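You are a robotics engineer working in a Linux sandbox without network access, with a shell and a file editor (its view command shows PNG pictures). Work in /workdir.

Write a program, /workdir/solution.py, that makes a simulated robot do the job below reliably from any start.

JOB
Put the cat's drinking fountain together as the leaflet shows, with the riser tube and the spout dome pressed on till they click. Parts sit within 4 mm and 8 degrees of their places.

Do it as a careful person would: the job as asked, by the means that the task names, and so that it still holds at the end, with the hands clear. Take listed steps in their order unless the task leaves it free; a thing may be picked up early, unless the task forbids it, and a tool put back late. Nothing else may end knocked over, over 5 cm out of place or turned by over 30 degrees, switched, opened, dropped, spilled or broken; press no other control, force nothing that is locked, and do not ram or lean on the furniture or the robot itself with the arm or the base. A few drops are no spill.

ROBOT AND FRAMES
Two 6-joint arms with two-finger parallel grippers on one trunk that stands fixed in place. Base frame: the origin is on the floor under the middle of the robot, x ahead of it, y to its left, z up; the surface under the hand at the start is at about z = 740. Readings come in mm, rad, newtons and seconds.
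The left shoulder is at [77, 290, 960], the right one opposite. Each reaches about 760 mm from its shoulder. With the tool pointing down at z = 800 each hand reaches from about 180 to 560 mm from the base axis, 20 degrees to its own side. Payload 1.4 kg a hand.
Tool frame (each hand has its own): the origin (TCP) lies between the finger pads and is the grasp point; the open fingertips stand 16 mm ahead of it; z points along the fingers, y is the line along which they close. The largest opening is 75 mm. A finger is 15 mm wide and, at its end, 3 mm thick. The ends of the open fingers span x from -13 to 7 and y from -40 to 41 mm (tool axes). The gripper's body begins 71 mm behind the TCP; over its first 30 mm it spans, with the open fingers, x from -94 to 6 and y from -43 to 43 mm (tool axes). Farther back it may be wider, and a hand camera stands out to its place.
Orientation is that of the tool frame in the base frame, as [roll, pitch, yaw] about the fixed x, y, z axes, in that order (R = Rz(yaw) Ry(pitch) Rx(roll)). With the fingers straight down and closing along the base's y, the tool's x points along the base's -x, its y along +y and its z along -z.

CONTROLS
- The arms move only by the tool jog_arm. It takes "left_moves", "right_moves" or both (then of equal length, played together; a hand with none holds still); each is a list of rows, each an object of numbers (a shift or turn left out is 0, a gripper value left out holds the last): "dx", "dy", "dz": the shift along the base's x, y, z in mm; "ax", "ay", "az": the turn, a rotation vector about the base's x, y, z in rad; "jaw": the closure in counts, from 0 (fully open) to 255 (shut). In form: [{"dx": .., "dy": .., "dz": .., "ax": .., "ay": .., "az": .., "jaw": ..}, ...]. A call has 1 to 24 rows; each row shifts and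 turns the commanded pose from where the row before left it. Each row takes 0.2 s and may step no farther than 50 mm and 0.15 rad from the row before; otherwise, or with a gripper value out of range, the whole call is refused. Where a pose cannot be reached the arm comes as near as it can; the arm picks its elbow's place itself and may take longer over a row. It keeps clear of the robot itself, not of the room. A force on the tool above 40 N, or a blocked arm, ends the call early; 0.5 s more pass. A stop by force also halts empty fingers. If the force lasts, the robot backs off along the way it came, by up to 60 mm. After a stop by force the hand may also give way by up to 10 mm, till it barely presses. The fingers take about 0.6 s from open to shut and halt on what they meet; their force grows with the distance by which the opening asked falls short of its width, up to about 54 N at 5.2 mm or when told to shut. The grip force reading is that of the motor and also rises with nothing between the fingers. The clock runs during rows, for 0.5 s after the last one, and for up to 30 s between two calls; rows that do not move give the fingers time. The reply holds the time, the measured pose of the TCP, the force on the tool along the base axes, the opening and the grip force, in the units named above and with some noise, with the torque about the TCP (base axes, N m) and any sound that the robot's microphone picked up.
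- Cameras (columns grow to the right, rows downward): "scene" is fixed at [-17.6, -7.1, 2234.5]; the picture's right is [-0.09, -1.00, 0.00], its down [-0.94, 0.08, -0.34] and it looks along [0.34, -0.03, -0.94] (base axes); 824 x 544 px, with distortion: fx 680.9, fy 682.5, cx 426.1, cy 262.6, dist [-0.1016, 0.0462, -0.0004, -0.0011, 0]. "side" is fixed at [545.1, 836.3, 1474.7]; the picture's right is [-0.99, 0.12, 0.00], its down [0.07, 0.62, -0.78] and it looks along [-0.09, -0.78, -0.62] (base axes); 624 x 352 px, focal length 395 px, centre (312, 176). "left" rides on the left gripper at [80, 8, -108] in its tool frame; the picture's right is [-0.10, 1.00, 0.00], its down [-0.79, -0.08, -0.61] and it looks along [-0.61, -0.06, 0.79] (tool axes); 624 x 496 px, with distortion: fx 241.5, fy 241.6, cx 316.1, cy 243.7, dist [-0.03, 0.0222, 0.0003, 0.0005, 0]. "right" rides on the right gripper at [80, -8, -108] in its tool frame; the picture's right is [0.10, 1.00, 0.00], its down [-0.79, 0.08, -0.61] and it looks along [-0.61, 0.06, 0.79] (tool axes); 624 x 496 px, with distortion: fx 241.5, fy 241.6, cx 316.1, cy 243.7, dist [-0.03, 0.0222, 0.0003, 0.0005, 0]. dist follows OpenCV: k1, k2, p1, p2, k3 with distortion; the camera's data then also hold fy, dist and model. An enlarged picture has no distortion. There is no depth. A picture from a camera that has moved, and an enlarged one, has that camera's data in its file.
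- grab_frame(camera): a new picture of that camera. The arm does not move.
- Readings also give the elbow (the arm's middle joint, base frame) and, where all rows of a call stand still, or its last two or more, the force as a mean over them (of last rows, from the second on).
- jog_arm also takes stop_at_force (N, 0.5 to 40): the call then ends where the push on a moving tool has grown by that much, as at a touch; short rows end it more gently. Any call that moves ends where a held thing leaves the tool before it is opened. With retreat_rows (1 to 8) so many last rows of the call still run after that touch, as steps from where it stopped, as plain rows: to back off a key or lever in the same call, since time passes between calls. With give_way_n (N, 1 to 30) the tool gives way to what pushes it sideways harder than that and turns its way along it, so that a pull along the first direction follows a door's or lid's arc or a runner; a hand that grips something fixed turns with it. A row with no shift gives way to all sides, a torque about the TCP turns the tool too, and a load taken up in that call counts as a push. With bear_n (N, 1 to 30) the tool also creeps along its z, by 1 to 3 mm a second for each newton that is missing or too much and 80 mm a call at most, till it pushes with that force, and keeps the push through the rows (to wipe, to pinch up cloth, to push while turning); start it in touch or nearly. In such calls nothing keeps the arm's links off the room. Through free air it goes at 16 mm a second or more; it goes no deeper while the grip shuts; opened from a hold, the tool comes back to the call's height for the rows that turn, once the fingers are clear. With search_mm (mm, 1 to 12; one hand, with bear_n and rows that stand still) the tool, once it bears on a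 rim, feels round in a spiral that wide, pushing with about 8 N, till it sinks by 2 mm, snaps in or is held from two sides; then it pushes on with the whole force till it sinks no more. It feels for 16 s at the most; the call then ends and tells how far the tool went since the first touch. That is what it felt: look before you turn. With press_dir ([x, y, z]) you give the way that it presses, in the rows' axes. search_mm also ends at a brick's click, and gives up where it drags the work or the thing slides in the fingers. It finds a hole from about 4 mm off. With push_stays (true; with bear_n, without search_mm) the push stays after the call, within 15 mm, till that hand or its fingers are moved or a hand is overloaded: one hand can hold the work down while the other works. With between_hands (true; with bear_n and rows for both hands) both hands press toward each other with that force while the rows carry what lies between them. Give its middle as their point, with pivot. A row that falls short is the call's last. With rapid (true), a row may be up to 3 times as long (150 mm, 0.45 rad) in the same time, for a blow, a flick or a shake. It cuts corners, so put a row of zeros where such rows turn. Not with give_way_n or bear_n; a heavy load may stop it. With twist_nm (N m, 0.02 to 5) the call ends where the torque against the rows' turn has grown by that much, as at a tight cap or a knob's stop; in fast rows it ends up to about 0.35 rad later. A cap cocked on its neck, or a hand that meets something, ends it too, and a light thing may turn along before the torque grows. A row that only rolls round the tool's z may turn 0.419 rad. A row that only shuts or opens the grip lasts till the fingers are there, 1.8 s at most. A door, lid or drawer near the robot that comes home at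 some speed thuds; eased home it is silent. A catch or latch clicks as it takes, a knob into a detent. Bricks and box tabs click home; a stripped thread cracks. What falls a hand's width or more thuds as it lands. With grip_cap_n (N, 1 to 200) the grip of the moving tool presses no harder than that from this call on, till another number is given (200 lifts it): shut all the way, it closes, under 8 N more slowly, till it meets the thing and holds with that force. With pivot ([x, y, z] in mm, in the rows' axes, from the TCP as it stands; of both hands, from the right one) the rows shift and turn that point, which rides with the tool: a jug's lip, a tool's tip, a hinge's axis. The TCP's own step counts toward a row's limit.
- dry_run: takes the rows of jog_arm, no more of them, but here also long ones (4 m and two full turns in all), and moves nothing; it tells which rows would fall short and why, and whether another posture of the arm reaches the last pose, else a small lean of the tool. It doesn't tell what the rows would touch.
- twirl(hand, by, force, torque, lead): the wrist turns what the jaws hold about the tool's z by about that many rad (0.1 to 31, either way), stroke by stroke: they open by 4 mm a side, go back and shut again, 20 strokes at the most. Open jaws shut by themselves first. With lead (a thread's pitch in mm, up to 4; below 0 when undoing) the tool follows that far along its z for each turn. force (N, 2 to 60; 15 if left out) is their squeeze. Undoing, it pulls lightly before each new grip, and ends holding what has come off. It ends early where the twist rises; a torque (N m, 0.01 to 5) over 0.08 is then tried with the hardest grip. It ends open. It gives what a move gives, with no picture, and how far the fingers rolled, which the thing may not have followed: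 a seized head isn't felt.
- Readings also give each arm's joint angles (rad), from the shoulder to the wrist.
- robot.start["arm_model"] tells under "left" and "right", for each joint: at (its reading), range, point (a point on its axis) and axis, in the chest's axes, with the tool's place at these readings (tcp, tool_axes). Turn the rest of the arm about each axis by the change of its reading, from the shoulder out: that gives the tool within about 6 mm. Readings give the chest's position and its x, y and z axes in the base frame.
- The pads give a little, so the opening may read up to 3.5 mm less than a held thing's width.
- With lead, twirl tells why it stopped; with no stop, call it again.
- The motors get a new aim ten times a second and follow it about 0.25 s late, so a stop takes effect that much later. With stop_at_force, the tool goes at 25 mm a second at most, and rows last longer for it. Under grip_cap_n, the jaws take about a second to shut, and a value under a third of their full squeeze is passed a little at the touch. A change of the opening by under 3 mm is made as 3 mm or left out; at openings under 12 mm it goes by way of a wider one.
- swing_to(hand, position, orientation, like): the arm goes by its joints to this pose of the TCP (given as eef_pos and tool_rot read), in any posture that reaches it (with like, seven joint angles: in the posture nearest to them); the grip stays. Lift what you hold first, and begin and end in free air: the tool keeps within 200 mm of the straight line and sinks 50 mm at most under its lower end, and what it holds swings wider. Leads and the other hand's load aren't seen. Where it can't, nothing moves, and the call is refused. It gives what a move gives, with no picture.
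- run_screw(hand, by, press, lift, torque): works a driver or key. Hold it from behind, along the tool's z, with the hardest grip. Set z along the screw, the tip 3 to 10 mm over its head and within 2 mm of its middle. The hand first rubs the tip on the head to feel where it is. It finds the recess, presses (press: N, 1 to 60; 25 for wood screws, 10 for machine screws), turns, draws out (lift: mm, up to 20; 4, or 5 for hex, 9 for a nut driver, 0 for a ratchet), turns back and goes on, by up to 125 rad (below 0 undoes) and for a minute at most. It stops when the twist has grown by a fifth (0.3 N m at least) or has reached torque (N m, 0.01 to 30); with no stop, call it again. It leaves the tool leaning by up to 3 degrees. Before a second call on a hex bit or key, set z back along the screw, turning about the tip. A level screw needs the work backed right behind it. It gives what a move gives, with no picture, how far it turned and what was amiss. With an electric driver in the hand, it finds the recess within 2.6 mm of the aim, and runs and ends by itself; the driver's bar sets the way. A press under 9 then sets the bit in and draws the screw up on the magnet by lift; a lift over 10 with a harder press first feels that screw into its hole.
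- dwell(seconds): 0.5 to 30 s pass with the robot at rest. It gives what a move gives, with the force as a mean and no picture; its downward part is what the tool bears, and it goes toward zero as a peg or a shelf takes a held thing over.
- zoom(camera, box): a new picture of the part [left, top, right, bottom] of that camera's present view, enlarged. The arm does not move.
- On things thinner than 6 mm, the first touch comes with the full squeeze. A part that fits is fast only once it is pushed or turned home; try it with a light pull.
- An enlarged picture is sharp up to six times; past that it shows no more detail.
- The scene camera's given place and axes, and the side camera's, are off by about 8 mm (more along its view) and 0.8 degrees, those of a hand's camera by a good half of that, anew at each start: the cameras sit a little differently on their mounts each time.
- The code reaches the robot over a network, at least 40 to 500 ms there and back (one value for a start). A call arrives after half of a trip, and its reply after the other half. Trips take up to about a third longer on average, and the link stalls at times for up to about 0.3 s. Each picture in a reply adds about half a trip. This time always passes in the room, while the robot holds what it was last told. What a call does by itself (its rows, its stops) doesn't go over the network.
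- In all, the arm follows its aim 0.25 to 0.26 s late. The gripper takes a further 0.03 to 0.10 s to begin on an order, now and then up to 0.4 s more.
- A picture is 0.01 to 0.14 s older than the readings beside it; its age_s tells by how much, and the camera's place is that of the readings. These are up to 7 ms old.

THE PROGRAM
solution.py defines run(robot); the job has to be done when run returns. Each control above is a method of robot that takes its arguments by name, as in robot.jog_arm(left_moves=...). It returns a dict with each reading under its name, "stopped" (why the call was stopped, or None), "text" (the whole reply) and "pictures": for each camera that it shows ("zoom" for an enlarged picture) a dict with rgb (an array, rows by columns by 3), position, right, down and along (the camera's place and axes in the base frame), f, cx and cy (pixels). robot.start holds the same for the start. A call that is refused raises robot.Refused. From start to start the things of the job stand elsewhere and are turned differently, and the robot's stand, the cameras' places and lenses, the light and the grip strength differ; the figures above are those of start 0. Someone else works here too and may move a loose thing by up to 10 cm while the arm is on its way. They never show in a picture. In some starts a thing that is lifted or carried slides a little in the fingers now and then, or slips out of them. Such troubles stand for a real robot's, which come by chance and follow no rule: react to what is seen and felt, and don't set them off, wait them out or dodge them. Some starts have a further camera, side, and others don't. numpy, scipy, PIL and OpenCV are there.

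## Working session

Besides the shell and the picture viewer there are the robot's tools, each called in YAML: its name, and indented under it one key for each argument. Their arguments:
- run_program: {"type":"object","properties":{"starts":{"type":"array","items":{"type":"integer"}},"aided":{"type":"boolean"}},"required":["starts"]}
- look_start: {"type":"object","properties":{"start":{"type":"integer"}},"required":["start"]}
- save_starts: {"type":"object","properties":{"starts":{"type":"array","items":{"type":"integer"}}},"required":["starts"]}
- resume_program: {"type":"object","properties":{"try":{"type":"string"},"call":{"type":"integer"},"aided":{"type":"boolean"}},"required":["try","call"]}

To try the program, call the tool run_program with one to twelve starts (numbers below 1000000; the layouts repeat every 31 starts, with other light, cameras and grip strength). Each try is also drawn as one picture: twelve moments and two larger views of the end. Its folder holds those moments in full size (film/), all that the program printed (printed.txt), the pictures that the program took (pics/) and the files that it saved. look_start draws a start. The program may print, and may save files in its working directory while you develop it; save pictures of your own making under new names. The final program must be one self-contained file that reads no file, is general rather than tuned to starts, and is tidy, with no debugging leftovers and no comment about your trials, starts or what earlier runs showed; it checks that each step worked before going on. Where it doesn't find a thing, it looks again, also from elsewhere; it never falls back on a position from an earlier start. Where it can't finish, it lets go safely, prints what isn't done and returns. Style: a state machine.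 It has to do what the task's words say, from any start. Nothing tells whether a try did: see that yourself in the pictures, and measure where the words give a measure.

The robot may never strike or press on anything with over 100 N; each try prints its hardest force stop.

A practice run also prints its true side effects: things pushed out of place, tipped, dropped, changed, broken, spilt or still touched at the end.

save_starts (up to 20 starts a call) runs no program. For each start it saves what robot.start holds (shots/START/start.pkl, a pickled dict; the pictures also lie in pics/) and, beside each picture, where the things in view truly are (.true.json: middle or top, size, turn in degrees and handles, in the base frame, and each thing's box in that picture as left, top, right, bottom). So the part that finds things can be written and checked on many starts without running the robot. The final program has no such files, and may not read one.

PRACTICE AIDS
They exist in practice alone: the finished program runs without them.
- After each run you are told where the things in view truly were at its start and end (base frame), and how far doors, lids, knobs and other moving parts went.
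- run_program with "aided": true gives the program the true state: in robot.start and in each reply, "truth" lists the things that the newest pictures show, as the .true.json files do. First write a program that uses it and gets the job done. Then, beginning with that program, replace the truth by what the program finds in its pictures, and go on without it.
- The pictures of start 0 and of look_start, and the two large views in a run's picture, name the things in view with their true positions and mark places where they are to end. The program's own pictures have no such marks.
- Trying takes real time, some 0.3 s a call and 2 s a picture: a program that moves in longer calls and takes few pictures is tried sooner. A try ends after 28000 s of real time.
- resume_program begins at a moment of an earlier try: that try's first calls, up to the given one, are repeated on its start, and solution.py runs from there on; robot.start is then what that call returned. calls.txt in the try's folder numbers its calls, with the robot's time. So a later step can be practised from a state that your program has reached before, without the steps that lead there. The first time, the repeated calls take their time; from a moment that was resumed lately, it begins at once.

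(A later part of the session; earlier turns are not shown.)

```bash
cd /workdir/dev; cat p6_world.py p7_plan.py
```

```text
# ---------------------------------------------------------------- what is known of the room

SIDES = ('left', 'right')
FRAMES = (*SIDES, 'left camera', 'right camera', 'scene camera', 'fingers', *SHAPES)
FIT_FLOOR = spread(0.12, 0.12)


def skew(v):
    return np.array([[0, -v[2], v[1]], [v[2], 0, -v[0]], [-v[1], v[0], 0]])


class World:
    """A Kalman filter over all poses. A frame's pose is kept in its parent's axes: a loose part's
    in the room's (parent None), a held part's in the tool's, a fitted part's in the tank's."""

    def __init__(self, robot):
        self.robot = robot
        self.arms = {side: Arm(robot, side) for side in SIDES}
        self.slot = {name: slice(6 * k, 6 * k + 6) for k, name in enumerate(FRAMES)}
        self.cov = np.zeros((6 * len(FRAMES),) * 2)
        self.parent, self.local = dict.fromkeys(SIDES), {}
        self.fitted = []
        self.shapes, self.table = dict(SHAPES), np.array([(300.0, -200), (300, 200), (500, 0)])
        for side, arm in self.arms.items():
            self.loosen(side, spread(5, 3))
            self.put(side + ' camera', side, arm.mount, spread(4.5, 0.5))
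        self.put('scene camera', None, camera_pose(robot.start['pictures']['scene']), spread(10, 0.8))

    def things(self):
        """The things whose places are known."""
        return [name for name in SHAPES if name in self.local and (self.parent[name] != 'tank' or 'tank' in self.local)]

    def children(self, parent):
        return [name for name in self.things() if self.parent[name] == parent]

    def pose(self, name):
        if name is None:
            return np.eye(4)
        if name in self.arms:
            return self.arms[name].pose
        return self.pose(self.parent[name]) @ self.local[name]

    def put(self, name, parent, local, cov):
        self.parent[name], self.local[name] = parent, local
        self.cov[self.slot[name]] = self.cov[:, self.slot[name]] = 0
        self.loosen(name, cov)

    def hand_over(self, name, parent, cov):
        """Gives a thing another parent, where it is; it may move by cov as it changes over."""
        change = np.eye(len(self.cov))
        change[self.slot[name]] = np.kron(np.eye(2), self.pose(parent)[:3, :3].T) @ self.relative(name, parent)[0]
        self.cov = change @ self.cov @ change.T
        self.parent[name], self.local[name] = parent, inv(self.pose(parent)) @ self.pose(name)
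        self.loosen(name, cov)

    def loosen(self, name, cov):
        self.cov[self.slot[name], self.slot[name]] += cov

    def forget(self, name):
        self.local.pop(name, None)

    def slopes(self, name, point):
        """How a frame moves at this point of the room with each number of the state."""
        slopes = np.zeros((6, len(self.cov)))
        while name is not None:
            axes = turn('z', self.arms[name].q[0]) if name in self.arms else self.pose(self.parent[name])
            axes, lever = axes[:3, :3], point - self.pose(name)[:3, 3]
            slopes[:, self.slot[name]] = np.block([[axes, -skew(lever) @ axes], [0 * axes, axes]])
            name = self.parent[name]
        return slopes

    def relative(self, name, other):
        """The slopes and the covariance of a frame's pose as seen from another."""
        point = self.pose(name)[:3, 3]
        slopes = self.slopes(name, point) - self.slopes(other, point)
        return slopes, slopes @ self.cov @ slopes.T + spread(0.02, 0.01)

    def learn(self, name, camera, fit):
        """Takes in a fit that was made with this filter's pose and covariance as its prior."""
        pull = (fit.info + np.linalg.inv(self.relative(name, camera)[1])) @ between(self.pose(name), fit.pose)
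        damp = np.linalg.inv(np.eye(6) + fit.info @ FIT_FLOOR)
        self.update(name, camera, damp @ fit.info, damp @ pull)

    def settle(self, name, pose, cov):
        """Takes in that a thing rests at a pose, as its parent sees it, give or take cov."""
        info = np.linalg.inv(cov)
        self.update(name, self.parent[name], info, info @ between(self.pose(name), pose))

    def update(self, name, other, info, pull):
        slopes, cov = self.relative(name, other)
        gain = self.cov @ slopes.T @ np.linalg.inv(np.eye(6) + info @ cov)
        step = gain @ pull
        self.cov -= gain @ info @ slopes @ self.cov
        self.cov = (self.cov + self.cov.T) / 2
        for side, arm in self.arms.items():
            arm.error += step[self.slot[side]]
        for frame in self.local:
            self.local[frame] = nudge(self.local[frame], step[self.slot[frame]])

    def age(self, side):
        """An arm's error changes as it travels, and by the backlash of its joints."""
        arm = self.arms[side]
        way = norm(arm.travel * (400, 400, 300, 240, 170, 80))
        backlash = np.minimum(arm.travel[[4, 0, 1]] * (100, 300, 150), (0.4, 1.8, 0.7))
        self.loosen(side, spread(backlash + min(0.015 * way, 4), min(0.15 * backlash.max() + 0.004 * way, 1.5)))
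        arm.travel = np.zeros(6)

    # ------------------------------------------------------------ pictures

    def pixels(self, source, points):
        """Where points of the room show in the plain picture of 'left', 'right' or 'scene'."""
        lens = self.robot.start['pictures'][source]
        seen = apply(inv(self.pose(source + ' camera')), points)
        rays = np.clip(seen[:, :2] / np.maximum(seen[:, 2:], 1), -1.5, 1.5)
        square = (rays ** 2).sum(1, keepdims=True)
        bend = lens.get('dist', (0, 0))
        return rays * (1 + bend[0] * square + bend[1] * square ** 2) * lens['f'] + (lens['cx'], lens['cy'])

    def view(self, source, points, margin):
        """An enlarged picture of these points and margin mm around them."""
        lens = self.robot.start['pictures'][source]
        size = np.array(lens['rgb'].shape[1::-1])
        pixels = self.pixels(source, points)
        border = margin * lens['f'] / norm(points - self.pose(source + ' camera')[:3, 3]).min()
        low, high = np.clip(pixels.min(0) - border, 0, size), np.clip(pixels.max(0) + border, 0, size)
        half = size / 2 * max(((high - low) / size).max(), 1 / 6)
        middle = np.clip((low + high) / 2, half, size - half)
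        box = np.r_[middle - half, middle + half].round().astype(int).tolist()
        picture = self.robot.zoom(camera=source, box=box)['pictures']['zoom']
        if source in self.arms:
            arm = self.arms[source]
            arm.set_reading(camera_pose(picture) @ inv(arm.mount))
            self.age(source)
        return View(picture, self.pose(source + ' camera'))

    def corners(self, names):
        return np.concatenate([apply(self.pose(name), SHAPES[name].corners) for name in names])

    def screen(self, name, points, view):
        """The triangles that may hide a thing that lies within these points."""
        pixels = view.project(points)
        low, high = pixels.min(0) - 40, pixels.max(0) + 40
        faces = [TRUNK, *(arm.faces() for arm in self.arms.values())]
        for other in self.things():
            pixels = view.project(self.corners([other]))
            if other != name and (pixels.max(0) > low).all() and (pixels.min(0) < high).all():
                faces.append(apply(self.pose(other), self.shapes[other].faces))
        return np.concatenate(faces)

    def measure(self, name, source, view):
        """Fits a thing in a view, and learns from the fit if it is a good one. A poor fit is tried
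        again as if the thing had been nudged."""
        camera = source + ' camera'
        view.pose = self.pose(camera)
        screen = self.screen(name, self.corners([name]), view)
        fit = locate(view, self.shapes[name], self.pose(name), self.relative(name, camera)[1], screen)
        if fit.match < 0.5 and fit.share > 0.2 and name not in self.fitted:
            before = self.cov.copy()
            self.loosen(name, spread(4, 5) if self.parent[name] else standing_doubt(name, self.pose(name), 10, 8))
            other = locate(view, self.shapes[name], self.pose(name), self.relative(name, camera)[1], screen)
            if other.match > max(fit.match + 0.12, 0.45):
                fit = other
            else:
                self.cov = before
        if fit.is_good:
            self.learn(name, camera, fit)
        return fit

    def look(self, source, names, framed, margin=5.0):
        """Takes a picture of the framed things, and fits the named ones. Gives the fits by name."""
        if source in self.arms:
            self.age(source)
        doubt = max(np.trace(self.relative(name, source + ' camera')[1][:3, :3]) for name in framed)
        view = self.view(source, self.corners(framed), margin + 2 * np.sqrt(doubt))
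        return {name: self.measure(name, source, view) for name in names
                if name in framed or view.contains(view.project(self.corners([name]))).any()}

    def calibrate(self, side):
        """Finds how the hand's camera sits, from where the fingers show. Gives the match."""
        arm, camera = self.arms[side], side + ' camera'
        shape = Shape(finger_solids(arm.opening), (), (-0.6, -0.3, -0.1), 2.0)
        shape.shade[:] = 0
        view = self.view(side, apply(arm.pose, shape.corners[shape.corners[:, 2] > -45]), 12)
        self.put('fingers', side, np.eye(4), spread(0.05, 0.05))
        fit = locate(view, shape, arm.pose, self.relative('fingers', camera)[1], apply(arm.pose, HAND_BODY))
        if fit.match > 0.35:
            self.learn('fingers', camera, fit)
        return fit.match


# ---------------------------------------------------------------- room for the hand

MARGINS = np.array([0, 1, 2, 3, 5, 8, 12, 20])


class Relief:
    """A height map of things (shape, pose) that stand on a floor, grown by several margins."""

    def __init__(self, members, floor=TABLE, low=(0, -800), size=(1100, 1600)):
        self.floor, self.low = floor, np.array(low)
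        heights = np.zeros(size, np.uint8)
        faces = np.concatenate([np.zeros((0, 3, 3))] + [apply(pose, shape.faces) for shape, pose in members])
        faces = faces[np.cross(faces[:, 1] - faces[:, 0], faces[:, 2] - faces[:, 0])[:, 2] > 0.01]
        tops = np.clip(faces[..., 2].max(1) - floor, 0, 255).round()
        for k in np.argsort(tops):
            corners = ((faces[k, :, 1::-1] - self.low[::-1]) * 16).round().astype(np.int32)
            cv2.fillConvexPoly(heights, corners, tops[k], shift=4)
        layers = [heights]
        for grow in np.diff(MARGINS):
            layers.append(cv2.dilate(layers[-1], cv2.getStructuringElement(cv2.MORPH_ELLIPSE, (2 * grow + 1,) * 2)))
        self.layers = np.stack(layers, -1)

    def cells(self, points):
        index = np.clip((points[..., :2] - self.low + 0.5).astype(int), 0, np.array(self.layers.shape[:2]) - 1)
        return self.layers[index[..., 0], index[..., 1]]

    def is_bare(self, points):
        """Whether nothing stands within the widest margin of sets of points (..., n, 3)."""
        return (self.cells(points)[..., -1] == 0).all(-1)

    def needed_lift(self, points, margin):
        """How far sets of points (..., n, 3) must rise to be clear by that margin."""
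        heights = self.cells(points)[..., np.searchsorted(MARGINS, margin)]
        return (heights + self.floor + margin - points[..., 2]).max(-1)

    def clearance(self, points):
        """The widest of the margins that sets of points (..., n, 3) keep; -1 if they touch."""
        room = points[..., 2:] - self.floor
        clear = (self.cells(points) + MARGINS * 0.7 <= room).all(-2)
        return np.r_[-1, MARGINS][clear.sum(-1)]


def hand_points(opening):
    """Points on those sides of the hand that may meet something, in the tool's frame."""
    points = []
    for z in (16, 12, 8, 3, -2, -8, -14, -20, -27, -34, -41, -48, -55, -62):
        x0, x1, y0, y1 = (np.interp(z, FINGER[:, 0], FINGER[:, k]) for k in range(1, 5))
        for x in np.linspace(x0, x1, 3 if z > -10 else 5):
            points += [(x, side * (opening / 2 + y), z) for side in (1, -1) for y in (y0, y1)]
    points += [(x, y, -60) for x in np.linspace(-98, 8, 12) for y in np.linspace(-46, 46, 9)]
    points += [(x, y, z) for x in (-98, 8) for y in (-46, 0, 46) for z in (-80, -100)]
    points += [(x, y, -114) for x in range(0, 80, 10) for y in (-12, 12)]
    for middle, radius in (((89, 0, -120), 22), ((-44, 0, -166), 50), ((-44, 0, -215), 45)):
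        points += list(middle + radius * np.vstack([np.eye(3), -np.eye(3)]))
    return np.array(points, float)


def carried(poses, points):
    """Sets of points (..., n, 3) put into the room by poses (..., 4, 4)."""
    return points @ np.swapaxes(poses[..., :3, :3], -1, -2) + poses[..., None, :3, 3]


def underside(shape, step=9.0):
    """Points that cover a shape's footprint, at its lowest level."""
    low, high = shape.corners.min(0), shape.corners.max(0)
    x, y = (np.linspace(low[k], high[k], int((high[k] - low[k]) / step) + 2) for k in range(2))
    return np.array([(a, b, 0.0) for a in x for b in y])


# ---------------------------------------------------------------- grips

TILTS = (-15, 0, 12, 24, 36, 48)


def grip_pose(middle, yaw, offset, tilt):
    """The tool's pose with its pads at middle; a tilted finger reaches no deeper than an upright one."""
    deeper = 8 * np.cos(tilt) + max(7 * np.sin(tilt), -3.6 * np.sin(tilt)) - 8
    return flat(*middle, yaw) @ shift(offset, 0, deeper) @ pointing(0, tilt) @ shift(2, 0, -8)


def grips(*holds):
    """Ways to hold a part: the tool's pose in the part's frame, the width held, and a cost."""
    return [(grip_pose(middle, rad(yaw), offset, rad(tilt)), width, abs(offset) / 25 + ((tilt - 8) / 30) ** 2)
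            for middle, yaws, width, offsets in holds for yaw in yaws for offset in offsets for tilt in TILTS]


ROUND = range(0, 360, 15)
GRIPS = {
    'tank': grips(*[((0, y, 72), (0, 180), 3, (0,)) for y in (-73.5, 73.5)],
                  *[((x, 0, 72), (90, 270), 3, (0,)) for x in (-83.5, 83.5)]),
    'pump': grips(((0, 0, 22), (90, 270), 44, (0, -6)), ((0, 0, 22), (0, 180), 36, (0, -10))),
    'foam': grips(((0, 0, 20), (90,), 44, (0, -4)), ((0, 0, 20), (0,), 22, (0,))),
    'cover': grips(((0, 0, 27), (90, 270), 58, (0, -12, -24))),
    'riser': grips(((0, 0, 68), (0,), 16, (0,))),
    'deck': grips(((0, AXIS_Y, 14.5), ROUND, 28, (0,))),
    'filter': grips(((0, 0, 16), (0,), 46, (0, -12, -28))),
    'plate': grips(((0, AXIS_Y, 20), ROUND, 32, (0,))),
    'dome': grips(((0, 0, 20.5), (0,), 50, (0,))),
}
# A block may be taken askew by these angles: the closing fingers square it.
TWISTS = dict.fromkeys(('pump', 'foam', 'filter'), rad([0, -9, 9, -18, 18])) | {'cover': rad([0, -7, 7])}
# Into how many equal turns about its axis a part looks and fits the same.
SYMMETRY = {'foam': 2, 'filter': 2, 'riser': 24, 'dome': 24}

# ---------------------------------------------------------------- planning

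LEG_COST = 4.0
OPEN_TO_TAKE, OPEN_TO_LEAVE = 20.0, 9.0


def reach_cost(arm, tools):
    """What it costs an arm to work at tool poses and above them; infinite where it can't."""
    room = np.minimum(joint_room(arm.joints(tools)), joint_room(arm.joints(shift(0, 0, 60) @ tools)))
    return np.where(room > 0.07, 2.5 * np.maximum(1 - room / 0.3, 0) ** 2, np.inf)


def crowding(clearance):
    return np.where(clearance >= 2, np.maximum(3 / np.maximum(clearance, 1) - 0.3, 0), np.inf)


def tank_relief(names):
    """The tank with these parts in their places, in its own frame."""
    members = [(SHAPES['tank'], np.eye(4))] + [(SHAPES[name], PLACES[name]) for name in names]
    return Relief(members, 0, (-250, -250), (500, 500))


class Room:
    """The free space as it is known, without some things and what is in them."""

    def __init__(self, world, without=()):
        self.world = world
        names = [name for name in world.things() if name not in without and world.parent[name] not in without]
        self.relief = Relief([(SHAPES[name], world.pose(name)) for name in names])
        self.left, self.right = max(world.table[:, 1].max(), 420) + 30, min(world.table[:, 1].min(), -420) - 30

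    def clearance(self, points):
        x, y, z = np.moveaxis(points, -1, 0)
        trunk = ((x < 178) & (z < 880)) | ((x < 140) & (z < 960))
        shoulders = (np.hypot(x - 77, np.abs(y) - 290) < 85) & (z < 1015)
        return np.where((trunk | shoulders).any(-1), -1, self.relief.clearance(points))

    def astray(self, points):
        """A cost for going sideways past all known things, where a wall may stand."""
        beyond = np.maximum(points[..., 1].max(-1) - self.left, self.right - points[..., 1].min(-1))
        return (np.maximum(beyond, 0) / 25) ** 2

    def cost(self, points):
        return crowding(self.clearance(points)) + self.astray(points)

    def spots(self, name):
        """Poses at which a part would stand free on the table."""
        yaws = np.arange(0, 2 * np.pi / SYMMETRY.get(name, 1) - 0.01, rad(15))
        poses = np.array([flat(x, y, TABLE, yaw) for x in range(250, 640, 25) for y in range(-400, 401, 25)
                          for yaw in yaws])
        planes = ConvexHull(self.world.table).equations
        outline = carried(poses, underside(SHAPES[name], 999))
        poses = poses[(outline[..., :2] @ planes[:, :2].T + planes[:, 2] < 0).all((1, 2))]
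        return poses[self.relief.is_bare(carried(poses, underside(SHAPES[name], 15)))]

    def way(self, arm, target, points):
        """Joint readings, a row each, of a clear way to a pose; None if there is none."""
        best, goal = (np.inf, None), arm.joints(target)
        low = min(arm.pose[2, 3], target[2, 3])
        for pull, rise in itertools.product((0, 60, 140), (0, 40, 80, 120, 170, 230)):
            stops = [arm.q, raised(arm, arm.pose, low + rise, pull), raised(arm, target, low + rise, pull), goal]
            if any(q is None for q in stops):
                continue
            path = np.concatenate([a + np.outer(eased(int(np.abs((b - a) / JOINT_PACE).max()) + 2), b - a)
                                   for a, b in zip(stops, stops[1:]) if np.abs(b - a).max() > 1e-3] or [[goal]])
            swept = carried(np.array([arm.true_pose(q) for q in path]), points)
            clear = self.clearance(swept)
            ends = np.minimum(norm(swept - swept[0]).max(-1), norm(swept - swept[-1]).max(-1))
            wanted = np.minimum(20, min(clear[0], clear[-1]) + ends / 4)
            cost = 0.02 * len(path) + np.maximum(wanted - clear, 0).max() + self.astray(swept).max()
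            if cost < best[0] and not ((clear < 0) & (ends > 30)).any():
                best = cost, path
        return best[1]


def raised(arm, pose, level, pull):
    """The joints for a pose lifted to a level and drawn toward the shoulder by pull, or as needed."""
    inward = arm.root[:2] - pose[:2, 3]
    poses = [shift(*inward / norm(inward) * way, max(level - pose[2, 3], 0)) @ pose
             for way in range(pull, pull + 150, 10) if way == 0 or norm(inward) - way > 220]
    return next((q for q in map(arm.joints, poses) if joint_room(q) > 0.0), None)


Leg = collections.namedtuple('Leg', 'side take grip width target final')


class Planner:
    """Finds how to bring a part to a goal: at once, or with stops on the table to change the grip
    or the hand. Costs are kept by pose, arm, turn of the part's symmetry and grip."""

    def __init__(self, world, name, without=()):
        self.world, self.name, self.room = world, name, Room(world, (name, *without))
        self.holder = world.parent[name] if world.parent[name] in SIDES else None
        own = [(inv(world.local[name]), world.arms[self.holder].opening, 0)] if self.holder else []
        self.grips, self.widths, self.costs = (np.array(column) for column in zip(*GRIPS[name], *own))
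        count = SYMMETRY.get(name, 1)
        self.turns = np.array([turn('z', 2 * np.pi * k / count) for k in range(count)])
        self.tools = self.turns[:, None] @ self.grips
        self.twists = TWISTS.get(name, np.zeros(1))

    def hands(self, spare):
        points = {width: hand_points(min(width + spare, WIDEST)) for width in set(self.widths)}
        return np.array([points[width] for width in self.widths])

    def rough(self, poses, wanted=True):
        """Costs of reach alone."""
        wanted = np.broadcast_to(wanted, self.tools.shape[:2])
        costs = np.full((len(poses), 2, *wanted.shape), np.inf)
        for k, arm in enumerate(self.world.arms.values()):
            costs[:, k, wanted] = reach_cost(arm, poses[:, None] @ self.tools[wanted])
        return costs + self.costs / 2

    def exact(self, pose, spare=OPEN_TO_TAKE):
        return self.rough(pose[None])[0] + self.room.cost(carried(pose @ self.tools, self.hands(spare)))

    def taking(self):
        """The poses as which the part may be taken, one for each twist, and their costs."""
        poses = np.array([self.world.pose(self.name) @ turn('z', twist) for twist in self.twists])
        return poses, np.array([self.exact(pose) + 15 * twist ** 2 for pose, twist in zip(poses, self.twists)])

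    def view_cost(self):
        """A cost for a poor view of the part as it goes in. The tank's wall may hide the part, and a
        tray hides the tank unless the camera is on the collar's side."""
        if self.name in ('deck', 'plate'):
            aside = np.abs(np.arctan2(self.tools[..., 1, 1], self.tools[..., 0, 1]))
            return np.where(aside < rad(62), 2.0 * aside ** 2, np.inf)
        if self.name == 'tank':
            return 0.0
        points = apply(PLACES[self.name], SHAPES[self.name].points[::5])
        eyes = carried(PLACES[self.name] @ self.tools, self.world.local['left camera'][None, :3, 3]).reshape(-1, 3)
        shares = [hidden(SHAPES['tank'].faces, eye, points, 8).mean() for eye in eyes]
        return 5.0 * np.reshape(shares, self.tools.shape[:2]) ** 2

    def fitting(self):
        """Costs of the grips inside the tank, wherever that stands."""
        relief = tank_relief(list(PLACES)[:list(PLACES).index(self.name)])
        points = carried(PLACES[self.name] @ self.tools, self.hands(OPEN_TO_LEAVE))
        return crowding(relief.clearance(points)) + self.view_cost()

    def route(self, goal):
        """The first leg of the best route; None if there is no route."""
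        takes = self.taking()[1]
        if self.holder:
            takes[:] = np.inf
            takes[0, SIDES.index(self.holder), 0, -1] = 0
        poses = np.array([self.world.pose(self.name), goal])
        costs = np.array([takes.min(0), self.exact(goal, OPEN_TO_LEAVE) + self.view_cost()])
        if costs.min(2).sum(0).min() > LEG_COST + 1:
            spots = thinned(self.room.spots(self.name), 700)
            poses, costs = np.concatenate([poses, spots]), np.concatenate([costs, self.rough(spots)])
        checked = {0, 1}
        while True:
            legs = cheapest(costs.min(2))
            unchecked = {node for node, _, _ in legs} - checked
            if not unchecked:
                break
            for node in unchecked:
                costs[node] = self.exact(poses[node])
            checked |= unchecked
        if not legs:
            return None
        node, arm, grip = legs[0]
        first, last = (costs[k, arm, :, grip].argmin() for k in (0, node))
        twist, held = self.twists[takes[:, arm, first, grip].argmin()], self.tools[first, grip]
        target = poses[node] @ self.turns[last] @ inv(self.turns[first])
        return Leg(SIDES[arm], turn('z', twist) @ held, held, self.widths[grip], target, node == 1)


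def thinned(poses, most):
    return poses[np.random.default_rng(0).permutation(len(poses))[:most]]


def cheapest(costs):
    """Legs (pose, arm, grip) from pose 0 to pose 1, given each pose's cost with each arm and grip."""
    to_go = np.full(len(costs), np.inf)
    to_go[1] = 0
    stages = [to_go]
    for _ in range(2):
        held = (costs + to_go[:, None, None]).min(0)
        to_go = np.minimum(to_go, (costs + held).min((1, 2)) + LEG_COST)
        to_go[0] = np.inf
        stages.append(to_go)
    legs, node = [], 0
    for to_go in stages[::-1]:
        total = costs[node] + costs + to_go[:, None, None]
        if node != 1 and np.isfinite(total.min()):
            legs.append(np.unravel_index(total.argmin(), total.shape))
            node = legs[-1][0]
    return legs


def trip_cost(take, fit):
    """The likely cost of bringing a part in, from the costs (..., arm, grip) at its two ends."""
    same_hand = (take.min(-1) + fit.min(-1)).min(-1) + LEG_COST + 1
    other_hand = np.minimum(take.min((-2, -1)), 40) + np.minimum(fit.min((-2, -1)), 40) + 2.5 * LEG_COST
    return np.minimum(np.minimum((take + fit).min((-2, -1)), same_hand), other_hand)


def best_tank_pose(world, names):
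    """Where the tank should stand so that these parts go in most easily; None if it does already."""
    mover, tank = Planner(world, 'tank'), tank_relief(['riser'])
    poses = np.concatenate([[world.pose('tank')], thinned(mover.room.spots('tank'), 1200)])
    take = mover.exact(poses[0])
    moving = np.minimum((take + mover.rough(poses)).min((1, 2, 3)), take.min() + LEG_COST + 2) + LEG_COST
    moving[0] = 0
    parts, bound = [], moving.copy()
    for k, name in enumerate(names):
        planner = Planner(world, name, ('tank', *names[:k]))
        (starts, take), inside = planner.taking(), planner.fitting()
        fit = (planner.rough(poses @ PLACES[name], np.isfinite(inside)) + inside).min(2)
        usable = np.isfinite(take).any(1)
        hands = carried(starts[:, None, None] @ planner.tools, planner.hands(OPEN_TO_TAKE))[usable]
        parts.append((take, usable, hands, fit))
        bound += trip_cost(take.min((0, 2)), fit)
    best = (np.inf, 0)
    for k in [0, *np.argsort(bound)[:150]]:
        if bound[k] < best[0]:
            total = moving[k]
            for take, usable, hands, fit in parts:
                hindrance = np.zeros(usable.shape)
                hindrance[usable] = crowding(tank.clearance(apply(inv(poses[k]), hands)))
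                total += trip_cost((take + hindrance[:, None]).min((0, 2)), fit[k])
            best = min(best, (total, k))
    return poses[best[1]] if best[1] else None
```

```bash
cd /workdir/dev; cat p8_find.py p9_job.py
```

```text
# ---------------------------------------------------------------- finding things

# Colours against the table's: log red / green, log blue / green, log brightness; then their spreads.
COLOURS = {
    'cover': (-1.0, 0.33, 0.0, 0.3, 0.15, 0.7), 'foam': (-0.08, -0.65, 0.2, 0.12, 0.25, 0.7),
    'dome': (-0.66, 0.68, -0.05, 0.2, 0.17, 0.7), 'riser': (-0.6, 0.65, -0.2, 0.2, 0.17, 0.7),
    'tank': (-0.23, 0.33, 0.35, 0.07, 0.11, 0.6), 'leaflet': (-0.23, 0.33, 0.5, 0.07, 0.11, 0.6),
    'deck': (-0.31, 0.41, 0.33, 0.06, 0.09, 0.35), 'plate': (-0.22, 0.31, 0.06, 0.06, 0.09, 0.3),
    'filter': (-0.24, 0.37, 0.1, 0.09, 0.13, 0.9), 'stand': (-0.26, 0.41, 0.14, 0.07, 0.1, 0.35),
    'pump': (-0.23, 0.37, -0.7, 0.1, 0.14, 0.5),
}
COLOURFUL = ('cover', 'foam', 'dome', 'riser')
WOOD = (0, 0, 0, 0.12, 0.17, 0.8)
CELL = 4.0
AREA = np.stack(np.meshgrid(np.arange(160, 960, CELL), np.arange(-640, 720, CELL), indexing='ij'), -1)


def resting(name, tipped):
    """The part's pose when it lies so tipped on a level at height 0, with its middle over the origin."""
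    corners = apply(tipped, SHAPES[name].corners)
    middle = (corners.min(0) + corners.max(0)) / 2
    return shift(-middle[0], -middle[1], -corners[:, 2].min()) @ tipped


# The ways in which a thing may stand or lie. Riser and dome may stand on the drying stand.
RESTS = {name: [np.eye(4)] for name in SHAPES}
RESTS['riser'] = [shift(0, 0, 6)]
RESTS['dome'] = [shift(0, 0, 2), resting('dome', turn('y', rad(51.6)))]


def standing_doubt(name, pose, mm, degrees):
    """The covariance of a thing that rests on the table. A round thing's turn is nothing to learn."""
    if SYMMETRY.get(name, 1) < 24:
        return spread((mm, mm, 0.5), (0.3, 0.3, degrees))
    return spread((mm, mm, 4), (0.5, 0.5, 0.01) if lean_of(pose) < 0.1 else (2, 2, degrees))


def colours_of(view):
    logs = np.log(view.level(0) + 4)
    return np.dstack([logs[..., 0] - logs[..., 1], logs[..., 2] - logs[..., 1], logs.mean(2)])


def silhouette(view, faces):
    """A mask of the pixels that these triangles cover."""
    mask = np.zeros(view.rgb.shape[:2], np.uint8)
    faces = faces[apply(inv(view.pose), faces)[..., 2].min(1) > 20]
    for corners in view.project(faces).round().astype(np.int32):
        cv2.fillConvexPoly(mask, corners, 1)
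    return mask > 0


def grown(mask, pixels):
    return cv2.dilate(mask.astype(np.uint8), np.ones((2 * pixels + 1,) * 2)) > 0


def area_at(z):
    return np.dstack([AREA, np.full(AREA.shape[:2], z)])


class Search:
    """One picture of the whole table, in which things are sought by colour and then by outline."""

    def __init__(self, world, source):
        self.world, self.source, self.camera = world, source, source + ' camera'
        self.view = world.view(source, area_at(TABLE)[::20, ::20].reshape(-1, 3), 0)
        pixels = self.view.project(area_at(TABLE)[25:115:2, 60:270:2]).reshape(-1, 2)
        columns, rows = pixels[self.view.contains(pixels)].astype(int).T
        colours = colours_of(self.view)[rows, columns]
        warmth = colours[:, 0] - colours[:, 1]
        self.table = np.median(colours[warmth >= 0.75 * np.percentile(warmth, 85)], 0)

    def likeness(self, view, colour):
        mean, width = np.split(np.float32(colour), 2)
        return np.exp(-0.5 * (((colours_of(view) - self.table - mean) / width) ** 2).sum(2))

    def spots(self, name, count):
        """The places (x, y) where a patch of the thing's colour and size shows best on the table."""
        world, view, size = self.world, self.view, np.ptp(SHAPES[name].corners, axis=0)
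        view.pose = world.pose(self.camera)
        like, wood = self.likeness(view, COLOURS[name]), self.likeness(view, WOOD)
        known = [apply(world.pose(other), SHAPES[other].faces) for other in world.things()
                 if other != name and (other in COLOURFUL or name not in COLOURFUL)]
        if name not in COLOURFUL:
            known += [TRUNK, *(arm.faces() for arm in world.arms.values())]
        like[grown(silhouette(view, np.concatenate([np.zeros((0, 3, 3)), *known])), 3)] = 0
        pixels = view.project(area_at(TABLE + size[2] / 2)).astype(np.float32)
        like, wood = (cv2.remap(image, pixels[..., 0], pixels[..., 1], cv2.INTER_LINEAR) for image in (like, wood))
        inner, outer = (int(side / CELL) | 1 for side in (0.8 * size[:2].min(), norm(size[:2]) + 0.7 * size[2] + 20))
        score = cv2.blur(like, (inner, inner)) - cv2.blur(like, (outer, outer))
        if name == 'leaflet':
            score *= AREA[..., 0] > 640
        elif name not in COLOURFUL:
            score *= np.minimum(cv2.blur(wood, (outer, outer)) / 0.4, 1)
        crests = np.argwhere(score >= cv2.dilate(score, np.ones((inner + 4, inner + 4))))
        crests = crests[np.argsort(-score[tuple(crests.T)])[:count]]
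        return [AREA[i, j] for i, j in crests if score[i, j] > max(0.3 * score.max(), 0.03)]

    def best_turn(self, name, view, spot, reach):
        """The best (worth, pose) of a thing near a spot, of all the ways it may rest and be turned."""
        world, shape, found = self.world, SHAPES[name], []
        view.pose = world.pose(self.camera)
        screen = world.screen(name, apply(shift(*spot, TABLE), 1.6 * shape.corners), view)
        for rest in RESTS[name]:
            turns = 360 if lean_of(rest) > 0.1 else 360 // SYMMETRY.get(name, 1)
            for yaw in range(-126, -53, 4) if name == 'leaflet' else range(0, turns, 15 if turns < 20 else 9):
                found += [(score, rest, pose) for score, pose in
                          slide(view, shape, flat(*spot, TABLE, rad(yaw)) @ rest, reach, screen)]
        best, like, wood = (0.0, np.eye(4)), self.likeness(view, COLOURS[name]), self.likeness(view, WOOD)
        for _, rest, pose in sorted(found, key=lambda item: -item[0])[:6]:
            fit = refine(view, shape, settled(view, shape, rest, pose), spread(8, (2, 2, 6)), screen)
            inside = silhouette(view, apply(fit.pose, shape.faces))
            round_it = grown(inside, 7) & ~grown(inside, 2)
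            signs = [fit.share / 0.6, like[inside].sum() / (0.3 * inside.sum() + 1),
                     (wood[inside] < 0.5).sum() / (0.9 * inside.sum() + 1),
                     (1 - like if name in COLOURFUL else wood)[round_it].sum() / (0.35 * round_it.sum() + 1)]
            worth = fit.match * np.minimum(signs, 1).prod()
            if worth > best[0]:
                best = worth, settled(view, shape, rest, fit.pose)
        return best

    def guesses(self, name):
        reach = 10 + 0.14 * np.ptp(SHAPES[name].corners, axis=0).max()
        found = [self.best_turn(name, self.view, spot, reach) for spot in self.spots(name, 4)]
        return [pose for worth, pose in sorted(found, key=lambda item: -item[0])[:2] if worth > 0.25]

    def find(self, name):
        """Seeks a thing, makes sure of it in an enlarged picture and enters it. Says whether it could."""
        world = self.world
        for guess in self.guesses(name):
            view = world.view(self.source, apply(guess, SHAPES[name].corners), 25)
            worth, pose = self.best_turn(name, view, guess[:2, 3], 20)
            if worth > 0.45:
                world.put(name, None, pose, standing_doubt(name, pose, 30, 10))
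                if world.measure(name, self.source, view).is_good:
                    return True
                world.forget(name)
        return False


def settled(view, shape, rest, pose):
    """The pose that looks like the given one and rests on the table."""
    middle = shape.corners.mean(0)
    standing = flat(0, 0, TABLE, yaw_of(pose @ inv(rest))) @ rest
    there = view.on_level(view.project(apply(pose, middle)), apply(standing, middle)[2])
    return shift(*there - apply(standing, middle)) @ standing

# ---------------------------------------------------------------- the job

# A part enters its opening on a slant: one corner dips in first, set aside to where it is free, and
# is then drawn against the opening's side while the part is levelled. An entry gives the opening's
# height over the part's place and its half size, the mm aside, the slant's degrees and the corners.
Entry = collections.namedtuple('Entry', 'height half aside slant corners')
BOX = np.array([(1, 1), (-1, -1), (1, -1), (-1, 1)])
RING = np.array([(np.cos(a), np.sin(a)) for a in rad([0, 180, 45, 225, 135, 315, 90, 270])])
ENTRIES = {'pump': Entry(8.2, (22, 18), -4, 8, BOX), 'foam': Entry(8.2, (11, 11), -3, 8, RING[6:]),
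           'cover': Entry(8.2, (26.5, 35.5), 3.3, 5, BOX), 'riser': Entry(12, (5, 5), 2.5, 12, RING),
           'deck': Entry(69, (8.5, 8.5), 3.5, 12, RING), 'filter': Entry(5.3, (45, 23), -4, 5, BOX),
           'plate': Entry(44, (8.5, 8.5), 3.5, 12, RING), 'dome': Entry(15, (8.5, 8.5), 3.5, 12, RING)}
# A tray that is threaded on the riser meets the tank's rim at this height over its place.
RIMS = {'deck': 31, 'plate': 6}
PRESSED = ('riser', 'dome')
WEIGHTS = {'tank': 2.4, 'deck': 0.7, 'plate': 0.7, 'pump': 0.6}
MOST_TRIES = 10
MOST_SETBACKS = 25


class Setback(Exception):
    """Something went otherwise than planned."""


class Job:
    """The state machine. Each state is a method that returns the name of the next state."""

    def __init__(self, robot):
        self.world = World(robot)
        self.arms = self.world.arms
        self.fitted, self.tries, self.doubted = self.world.fitted, collections.Counter(), set(SHAPES)
        self.name = self.goal = self.leg = self.arm = self.place = None
        self.tank_is_set = False

    def run(self, state='prepare'):
        setbacks = 0
        while state:
            try:
                state = getattr(self, state)()
            except Setback as setback:
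                print(f'{self.name}: {setback}')
                setbacks += 1
                state = 'recover' if setbacks < MOST_SETBACKS else 'finish'

    # ------------------------------------------------------------ moves

    def guard(self, stopped):
        if stopped:
            raise Setback(stopped)

    def travel(self, arm, target, **options):
        """Takes a hand, with what it holds, round all things to a pose."""
        if not arm.aim_is_sure:
            arm.renew_aim()
        held = self.world.children(arm.side)
        points = [hand_points(max(arm.opening, options.get('jaw', 0)))]
        points += [apply(self.world.local[name], underside(SHAPES[name])) for name in held]
        path = Room(self.world, held).way(arm, target, np.concatenate(points))
        if path is None:
            raise Setback('no clear way')
        for name in held:
            self.world.loosen(name, spread(0.5, 1))
        self.guard(arm.follow(path, **options))

    def park(self, arm):
        pose = shift(235, arm.sign * 385, 1020) @ pointing(arm.sign * 0.5)
        if norm(arm.miss(pose)[:3]) > 40:
            self.travel(arm, pose)

    def rise(self, height):
        """Lifts the working hand straight up, as far as it reaches."""
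        arm = self.arm
        targets = [shift(0, 0, height * k) @ arm.pose for k in (1, 0.8, 0.6, 0.4, 0.2)]
        self.guard(arm.move(next((pose for pose in targets if joint_room(arm.joints(pose)) > 0), targets[-1])))

    def let_go(self):
        self.arm.load = (0.0, np.zeros(3))
        self.arm.relax()
        self.arm.send([], jaw=min(max(self.leg.width, self.arm.opening) + OPEN_TO_LEAVE, WIDEST), rest=2)
        self.world.shapes[self.name] = SHAPES[self.name]

    # ------------------------------------------------------------ the part at hand

    @property
    def is_held(self):
        return self.name in self.world.things() and self.world.parent[self.name] in SIDES

    @property
    def guide(self):
        """The point of the part that has to be right at an opening."""
        return (0, AXIS_Y, 0) if self.name in RIMS else (0, 0, 0)

    def tool_for(self, pose, above=0.0):
        return shift(0, 0, above) @ pose @ inv(self.world.local[self.name])

    def seat(self):
        """Where the part belongs, by what is known of the tank and of what guides the part."""
        world = self.world
        seat = world.pose('tank') @ self.place
        if self.name == 'riser':
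            axis = (apply(world.pose('pump'), (0, 8, 40)) + apply(world.pose('cover'), (0, 21.25, 40))) / 2
        elif self.name in (*RIMS, 'dome'):
            axis = apply(world.pose('riser'), (0, 0, 85))
        else:
            return seat
        return shift(*(axis - apply(seat, self.guide))[:2]) @ seat

    def height(self):
        """How high the part's highest lower corner stands above its place."""
        corners = apply(self.world.pose(self.name), underside(SHAPES[self.name], 999))
        return apply(inv(self.seat()), corners)[:, 2].max()

    def has_passed(self, height):
        self.look_at_work()
        return self.height() < height - min(3.5, 0.45 * height)

    def slanted(self, corner, share, aside, above):
        """The tool's pose with the part on a share of its slant, that corner lowest and that far
        above the opening, and set aside by so many times its entry's measure."""
        entry = ENTRIES[self.name]
        down = corner / entry.half / norm(corner / entry.half)
        pivot = shift(*corner * entry.half) @ shift(*self.guide)
        slant = nudge(pivot, np.r_[corner * entry.aside * aside, entry.height + above,
                                   np.cross((0, 0, 1), (*down, 0)) * rad(entry.slant) * share])
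        return self.tool_for(self.seat() @ slant @ inv(pivot))

    def slants(self):
        """The corners, each with a share of the slant, that leave the hand most room."""
        room, points = Room(self.world, [self.name]), hand_points(self.arm.opening)
        found = []
        for corner, share in itertools.product(ENTRIES[self.name].corners, (1, 0.6, 0.3)):
            tools = np.array([self.slanted(corner, share, aside, -3) for aside in (1, -0.3)])
            cramped = np.maximum(5 - room.clearance(carried(tools, points)).min(), 0) / 3
            strained = np.maximum(1 - joint_room(self.arm.joints(tools)).min() / 0.06, 0) * 3
            found.append((cramped + strained + 1.5 * (1 - share), corner, share))
        return [(corner, share) for _, corner, share in sorted(found, key=lambda item: item[0])[:3]]

    def look(self, margin=5.0, others=(), framed=()):
        """Looks at the part, and at others as far as they show, with the working hand's camera."""
        if self.is_held:
            self.world.loosen(self.name, spread(0.2, 0.3))
        fits = self.world.look(self.arm.side, [*others, self.name], [self.name, *framed], margin)
        gone = {name for name, fit in fits.items() if name not in self.fitted and fit.share > 0.35
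                and fit.match < (0.4 if name == self.name else 0.2)}
        if gone:
            self.doubted |= gone
            raise Setback('not where expected: ' + ', '.join(sorted(gone)))
        return fits[self.name].is_good

    def look_at_work(self, margin=3):
        self.world.loosen('tank', spread((0.4, 0.4, 0), (0, 0, 0.3)))
        return self.look(margin, ['tank', *self.fitted], ['tank'])

    def look_around(self):
        return self.look(90, [name for name in self.world.things() if name not in ('leaflet', self.name)])

    # ------------------------------------------------------------ states

    def prepare(self):
        for side, arm in self.arms.items():
            for opening in (WIDEST, 30):
                arm.send([], jaw=opening, rest=3)
                self.world.calibrate(side)
        return 'survey'

    def survey(self):
        return 'finish'

    def choose(self):
        left = [name for name in PLACES if name not in self.fitted]
        if self.is_held:
            return 'plan'
        if not left:
            return 'finish'
        pose = None if self.tank_is_set else best_tank_pose(self.world, left)
        self.tank_is_set = pose is None
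        self.name, self.goal = (left[0], None) if pose is None else ('tank', pose)
        return 'plan'

    def plan(self):
        self.tries[self.name] += 1
        if self.tries[self.name] > MOST_TRIES:
            return 'finish'
        goal = self.world.pose('tank') @ PLACES[self.name] if self.goal is None else self.goal
        leg = Planner(self.world, self.name).route(goal)
        if leg is None:
            return 'finish'
        self.leg, self.arm = leg, self.arms[leg.side]
        self.place = inv(self.world.pose('tank')) @ leg.target
        return 'carry' if self.is_held else 'approach'

    def approach(self):
        """Brings the open hand over the part, and sees whether all stands as planned."""
        world, arm, name, leg = self.world, self.arm, self.name, self.leg
        for other in self.arms.values():
            if other is not arm:
                self.park(other)
        opening = min(leg.width + OPEN_TO_TAKE, WIDEST)
        top = apply(world.pose(name), SHAPES[name].corners)[:, 2].max()
        above = top + TIP - (world.pose(name) @ leg.take)[2, 3]
        self.travel(arm, shift(0, 0, above + 35) @ world.pose(name) @ leg.take, jaw=opening)
        self.look_around()
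        tool = world.pose(name) @ leg.take
        if Room(world, [name]).clearance(apply(tool, hand_points(opening))) < 1 or joint_room(arm.joints(tool)) < 0.02:
            return 'plan'
        self.guard(arm.move(shift(0, 0, above + 8) @ tool, 8))
        return 'take'

    def take(self):
        world, arm, name, leg = self.world, self.arm, self.name, self.leg
        if not self.look():
            raise Setback('hidden from the hand')
        self.guard(arm.move(world.pose(name) @ leg.take, 8))
        if arm.miss(world.pose(name) @ leg.take)[2] < -5:
            raise Setback('the fingers met something')
        self.look()
        self.guard(arm.relax(jaw=0, rest=5))
        if name == 'foam':
            world.shapes[name] = SHAPES[name].squashed(1 + np.abs(leg.grip[:3, 1]) * ((arm.opening + 0.7) / leg.width - 1))
        elif abs(arm.opening - leg.width + 1) > 4.5:
            raise Setback('the grip is wrong')
        local = inv(arm.pose) @ world.pose(name) @ leg.take @ inv(leg.grip)
        world.put(name, arm.side, shift(0, inv(leg.grip)[1, 3] - local[1, 3]) @ local, spread((1.5, 1, 1), 1.5))
        arm.load = WEIGHTS.get(name, 0.0), apply(world.local[name], SHAPES[name].corners.mean(0))
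        self.rise(35)
        self.look()
        return 'carry'

    def carry(self):
        if self.goal is None and self.leg.final:
            above = max(ENTRIES[self.name].height + 25, 100 - self.place[2, 3])
            self.travel(self.arm, self.tool_for(self.seat(), above))
            self.look_at_work(20)
            return 'fit'
        self.travel(self.arm, self.tool_for(self.leg.target, 25))
        return 'set_down'

    def set_down(self):
        world, arm, name = self.world, self.arm, self.name
        self.look_around()
        for depth in (0, 9, 18, 27):
            target = self.tool_for(self.leg.target, -depth)
            self.guard(arm.move(target, 6, free=False))
            if depth and arm.miss(target)[2] < -4.5:
                break
        self.let_go()
        world.hand_over(name, None, spread((1.5, 1.5, 2), 2))
        pose = world.pose(name)
        world.settle(name, flat(*pose[:2, 3], TABLE, yaw_of(pose)), spread((999, 999, 0.3), (0.2, 0.2, 999)))
        self.rise(50)
        self.look_around()
        if self.leg.final:
            self.tank_is_set = True
            return 'choose'
        return 'plan'

    def fit(self):
        arm, entry = self.arm, ENTRIES[self.name]
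        arm.snapped = False
        for corner, share in itertools.islice(itertools.cycle(self.slants()), 6):
            self.guard(arm.move(self.slanted(corner, share, 1, 7), 8))
            self.look_at_work()
            self.guard(arm.move(self.slanted(corner, share, 1, 4), 5))
            stops = [(share, 1, -3), (share, -1.2, -4), (0.3 * share, -1.3, -9), (0, 0, -13)]
            self.guard(arm.trace([self.slanted(corner, *stop) for stop in stops], 3.5))
            if self.has_passed(entry.height):
                return 'press' if self.name in PRESSED else 'thread' if self.name in RIMS else 'seat_part'
            self.guard(arm.move(self.tool_for(self.seat(), entry.height + 10), 8, free=False))
        raise Setback('does not go in')

    def thread(self):
        """Slides a tray down the riser and past the tank's rim."""
        arm, rim = self.arm, RIMS[self.name]
        for _ in range(4):
            for _ in range(2):
                self.guard(arm.move(self.tool_for(self.seat(), rim + 6), 6, free=False))
                self.look_at_work()
            self.guard(arm.trace([self.tool_for(self.seat(), rim + above) for above in (2, -11)], 4))
            if self.has_passed(rim):
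                return 'seat_part'
            self.guard(arm.wriggle(self.tool_for(self.seat(), rim - 10), rad(2.5)))
            if self.has_passed(rim):
                return 'seat_part'
        raise Setback('does not pass the rim')

    def seat_part(self):
        self.guard(self.arm.move(self.tool_for(self.seat(), -6), 5, free=False))
        return 'release'

    def press(self):
        self.guard(self.arm.press(self.world.local[self.name][:3, 3]))
        if not self.arm.snapped:
            raise Setback('no click')
        return 'release'

    def release(self):
        self.let_go()
        self.world.hand_over(self.name, 'tank', spread(1.2, 1.5))
        self.rise(max(TABLE + 135 - self.arm.pose[2, 3], 40))
        return 'check'

    def check(self):
        """Sees whether the part sits in its place; if not, it is taken again."""
        if not self.look_at_work():
            raise Setback('hidden in the tank')
        seat = self.seat()
        off = between(seat, self.world.pose(self.name))
        if SYMMETRY.get(self.name) == 24:
            off[5] = 0
        if self.name not in PRESSED and (norm(off[:2]) > 3 or off[2] > 3 or norm(off[3:]) > rad(5)):
            print(f'{self.name}: not in its place yet')
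            return 'plan'
        self.world.settle(self.name, seat, spread((1, 1, 0.4), (0.5, 0.5, 2)))
        self.fitted.append(self.name)
        return 'choose'

    def recover(self):
        """Gets the hand into free air, and finds out whether it still holds the part."""
        arm, name = self.arm, self.name
        if self.is_held and arm.opening > max(self.leg.width * 0.7, 1.2):
            self.rise(max(TABLE + 160 - arm.pose[2, 3], 20))
            self.world.loosen(name, spread(5, 8))
            if self.world.look(arm.side, [name], [name])[name].is_good:
                self.doubted.discard(name)
                return 'survey'
        if self.is_held:
            self.world.forget(name)
        self.let_go()
        self.rise(max(TABLE + 160 - arm.pose[2, 3], 20))
        self.doubted.add(name)
        return 'survey'

    def finish(self):
        return None
```

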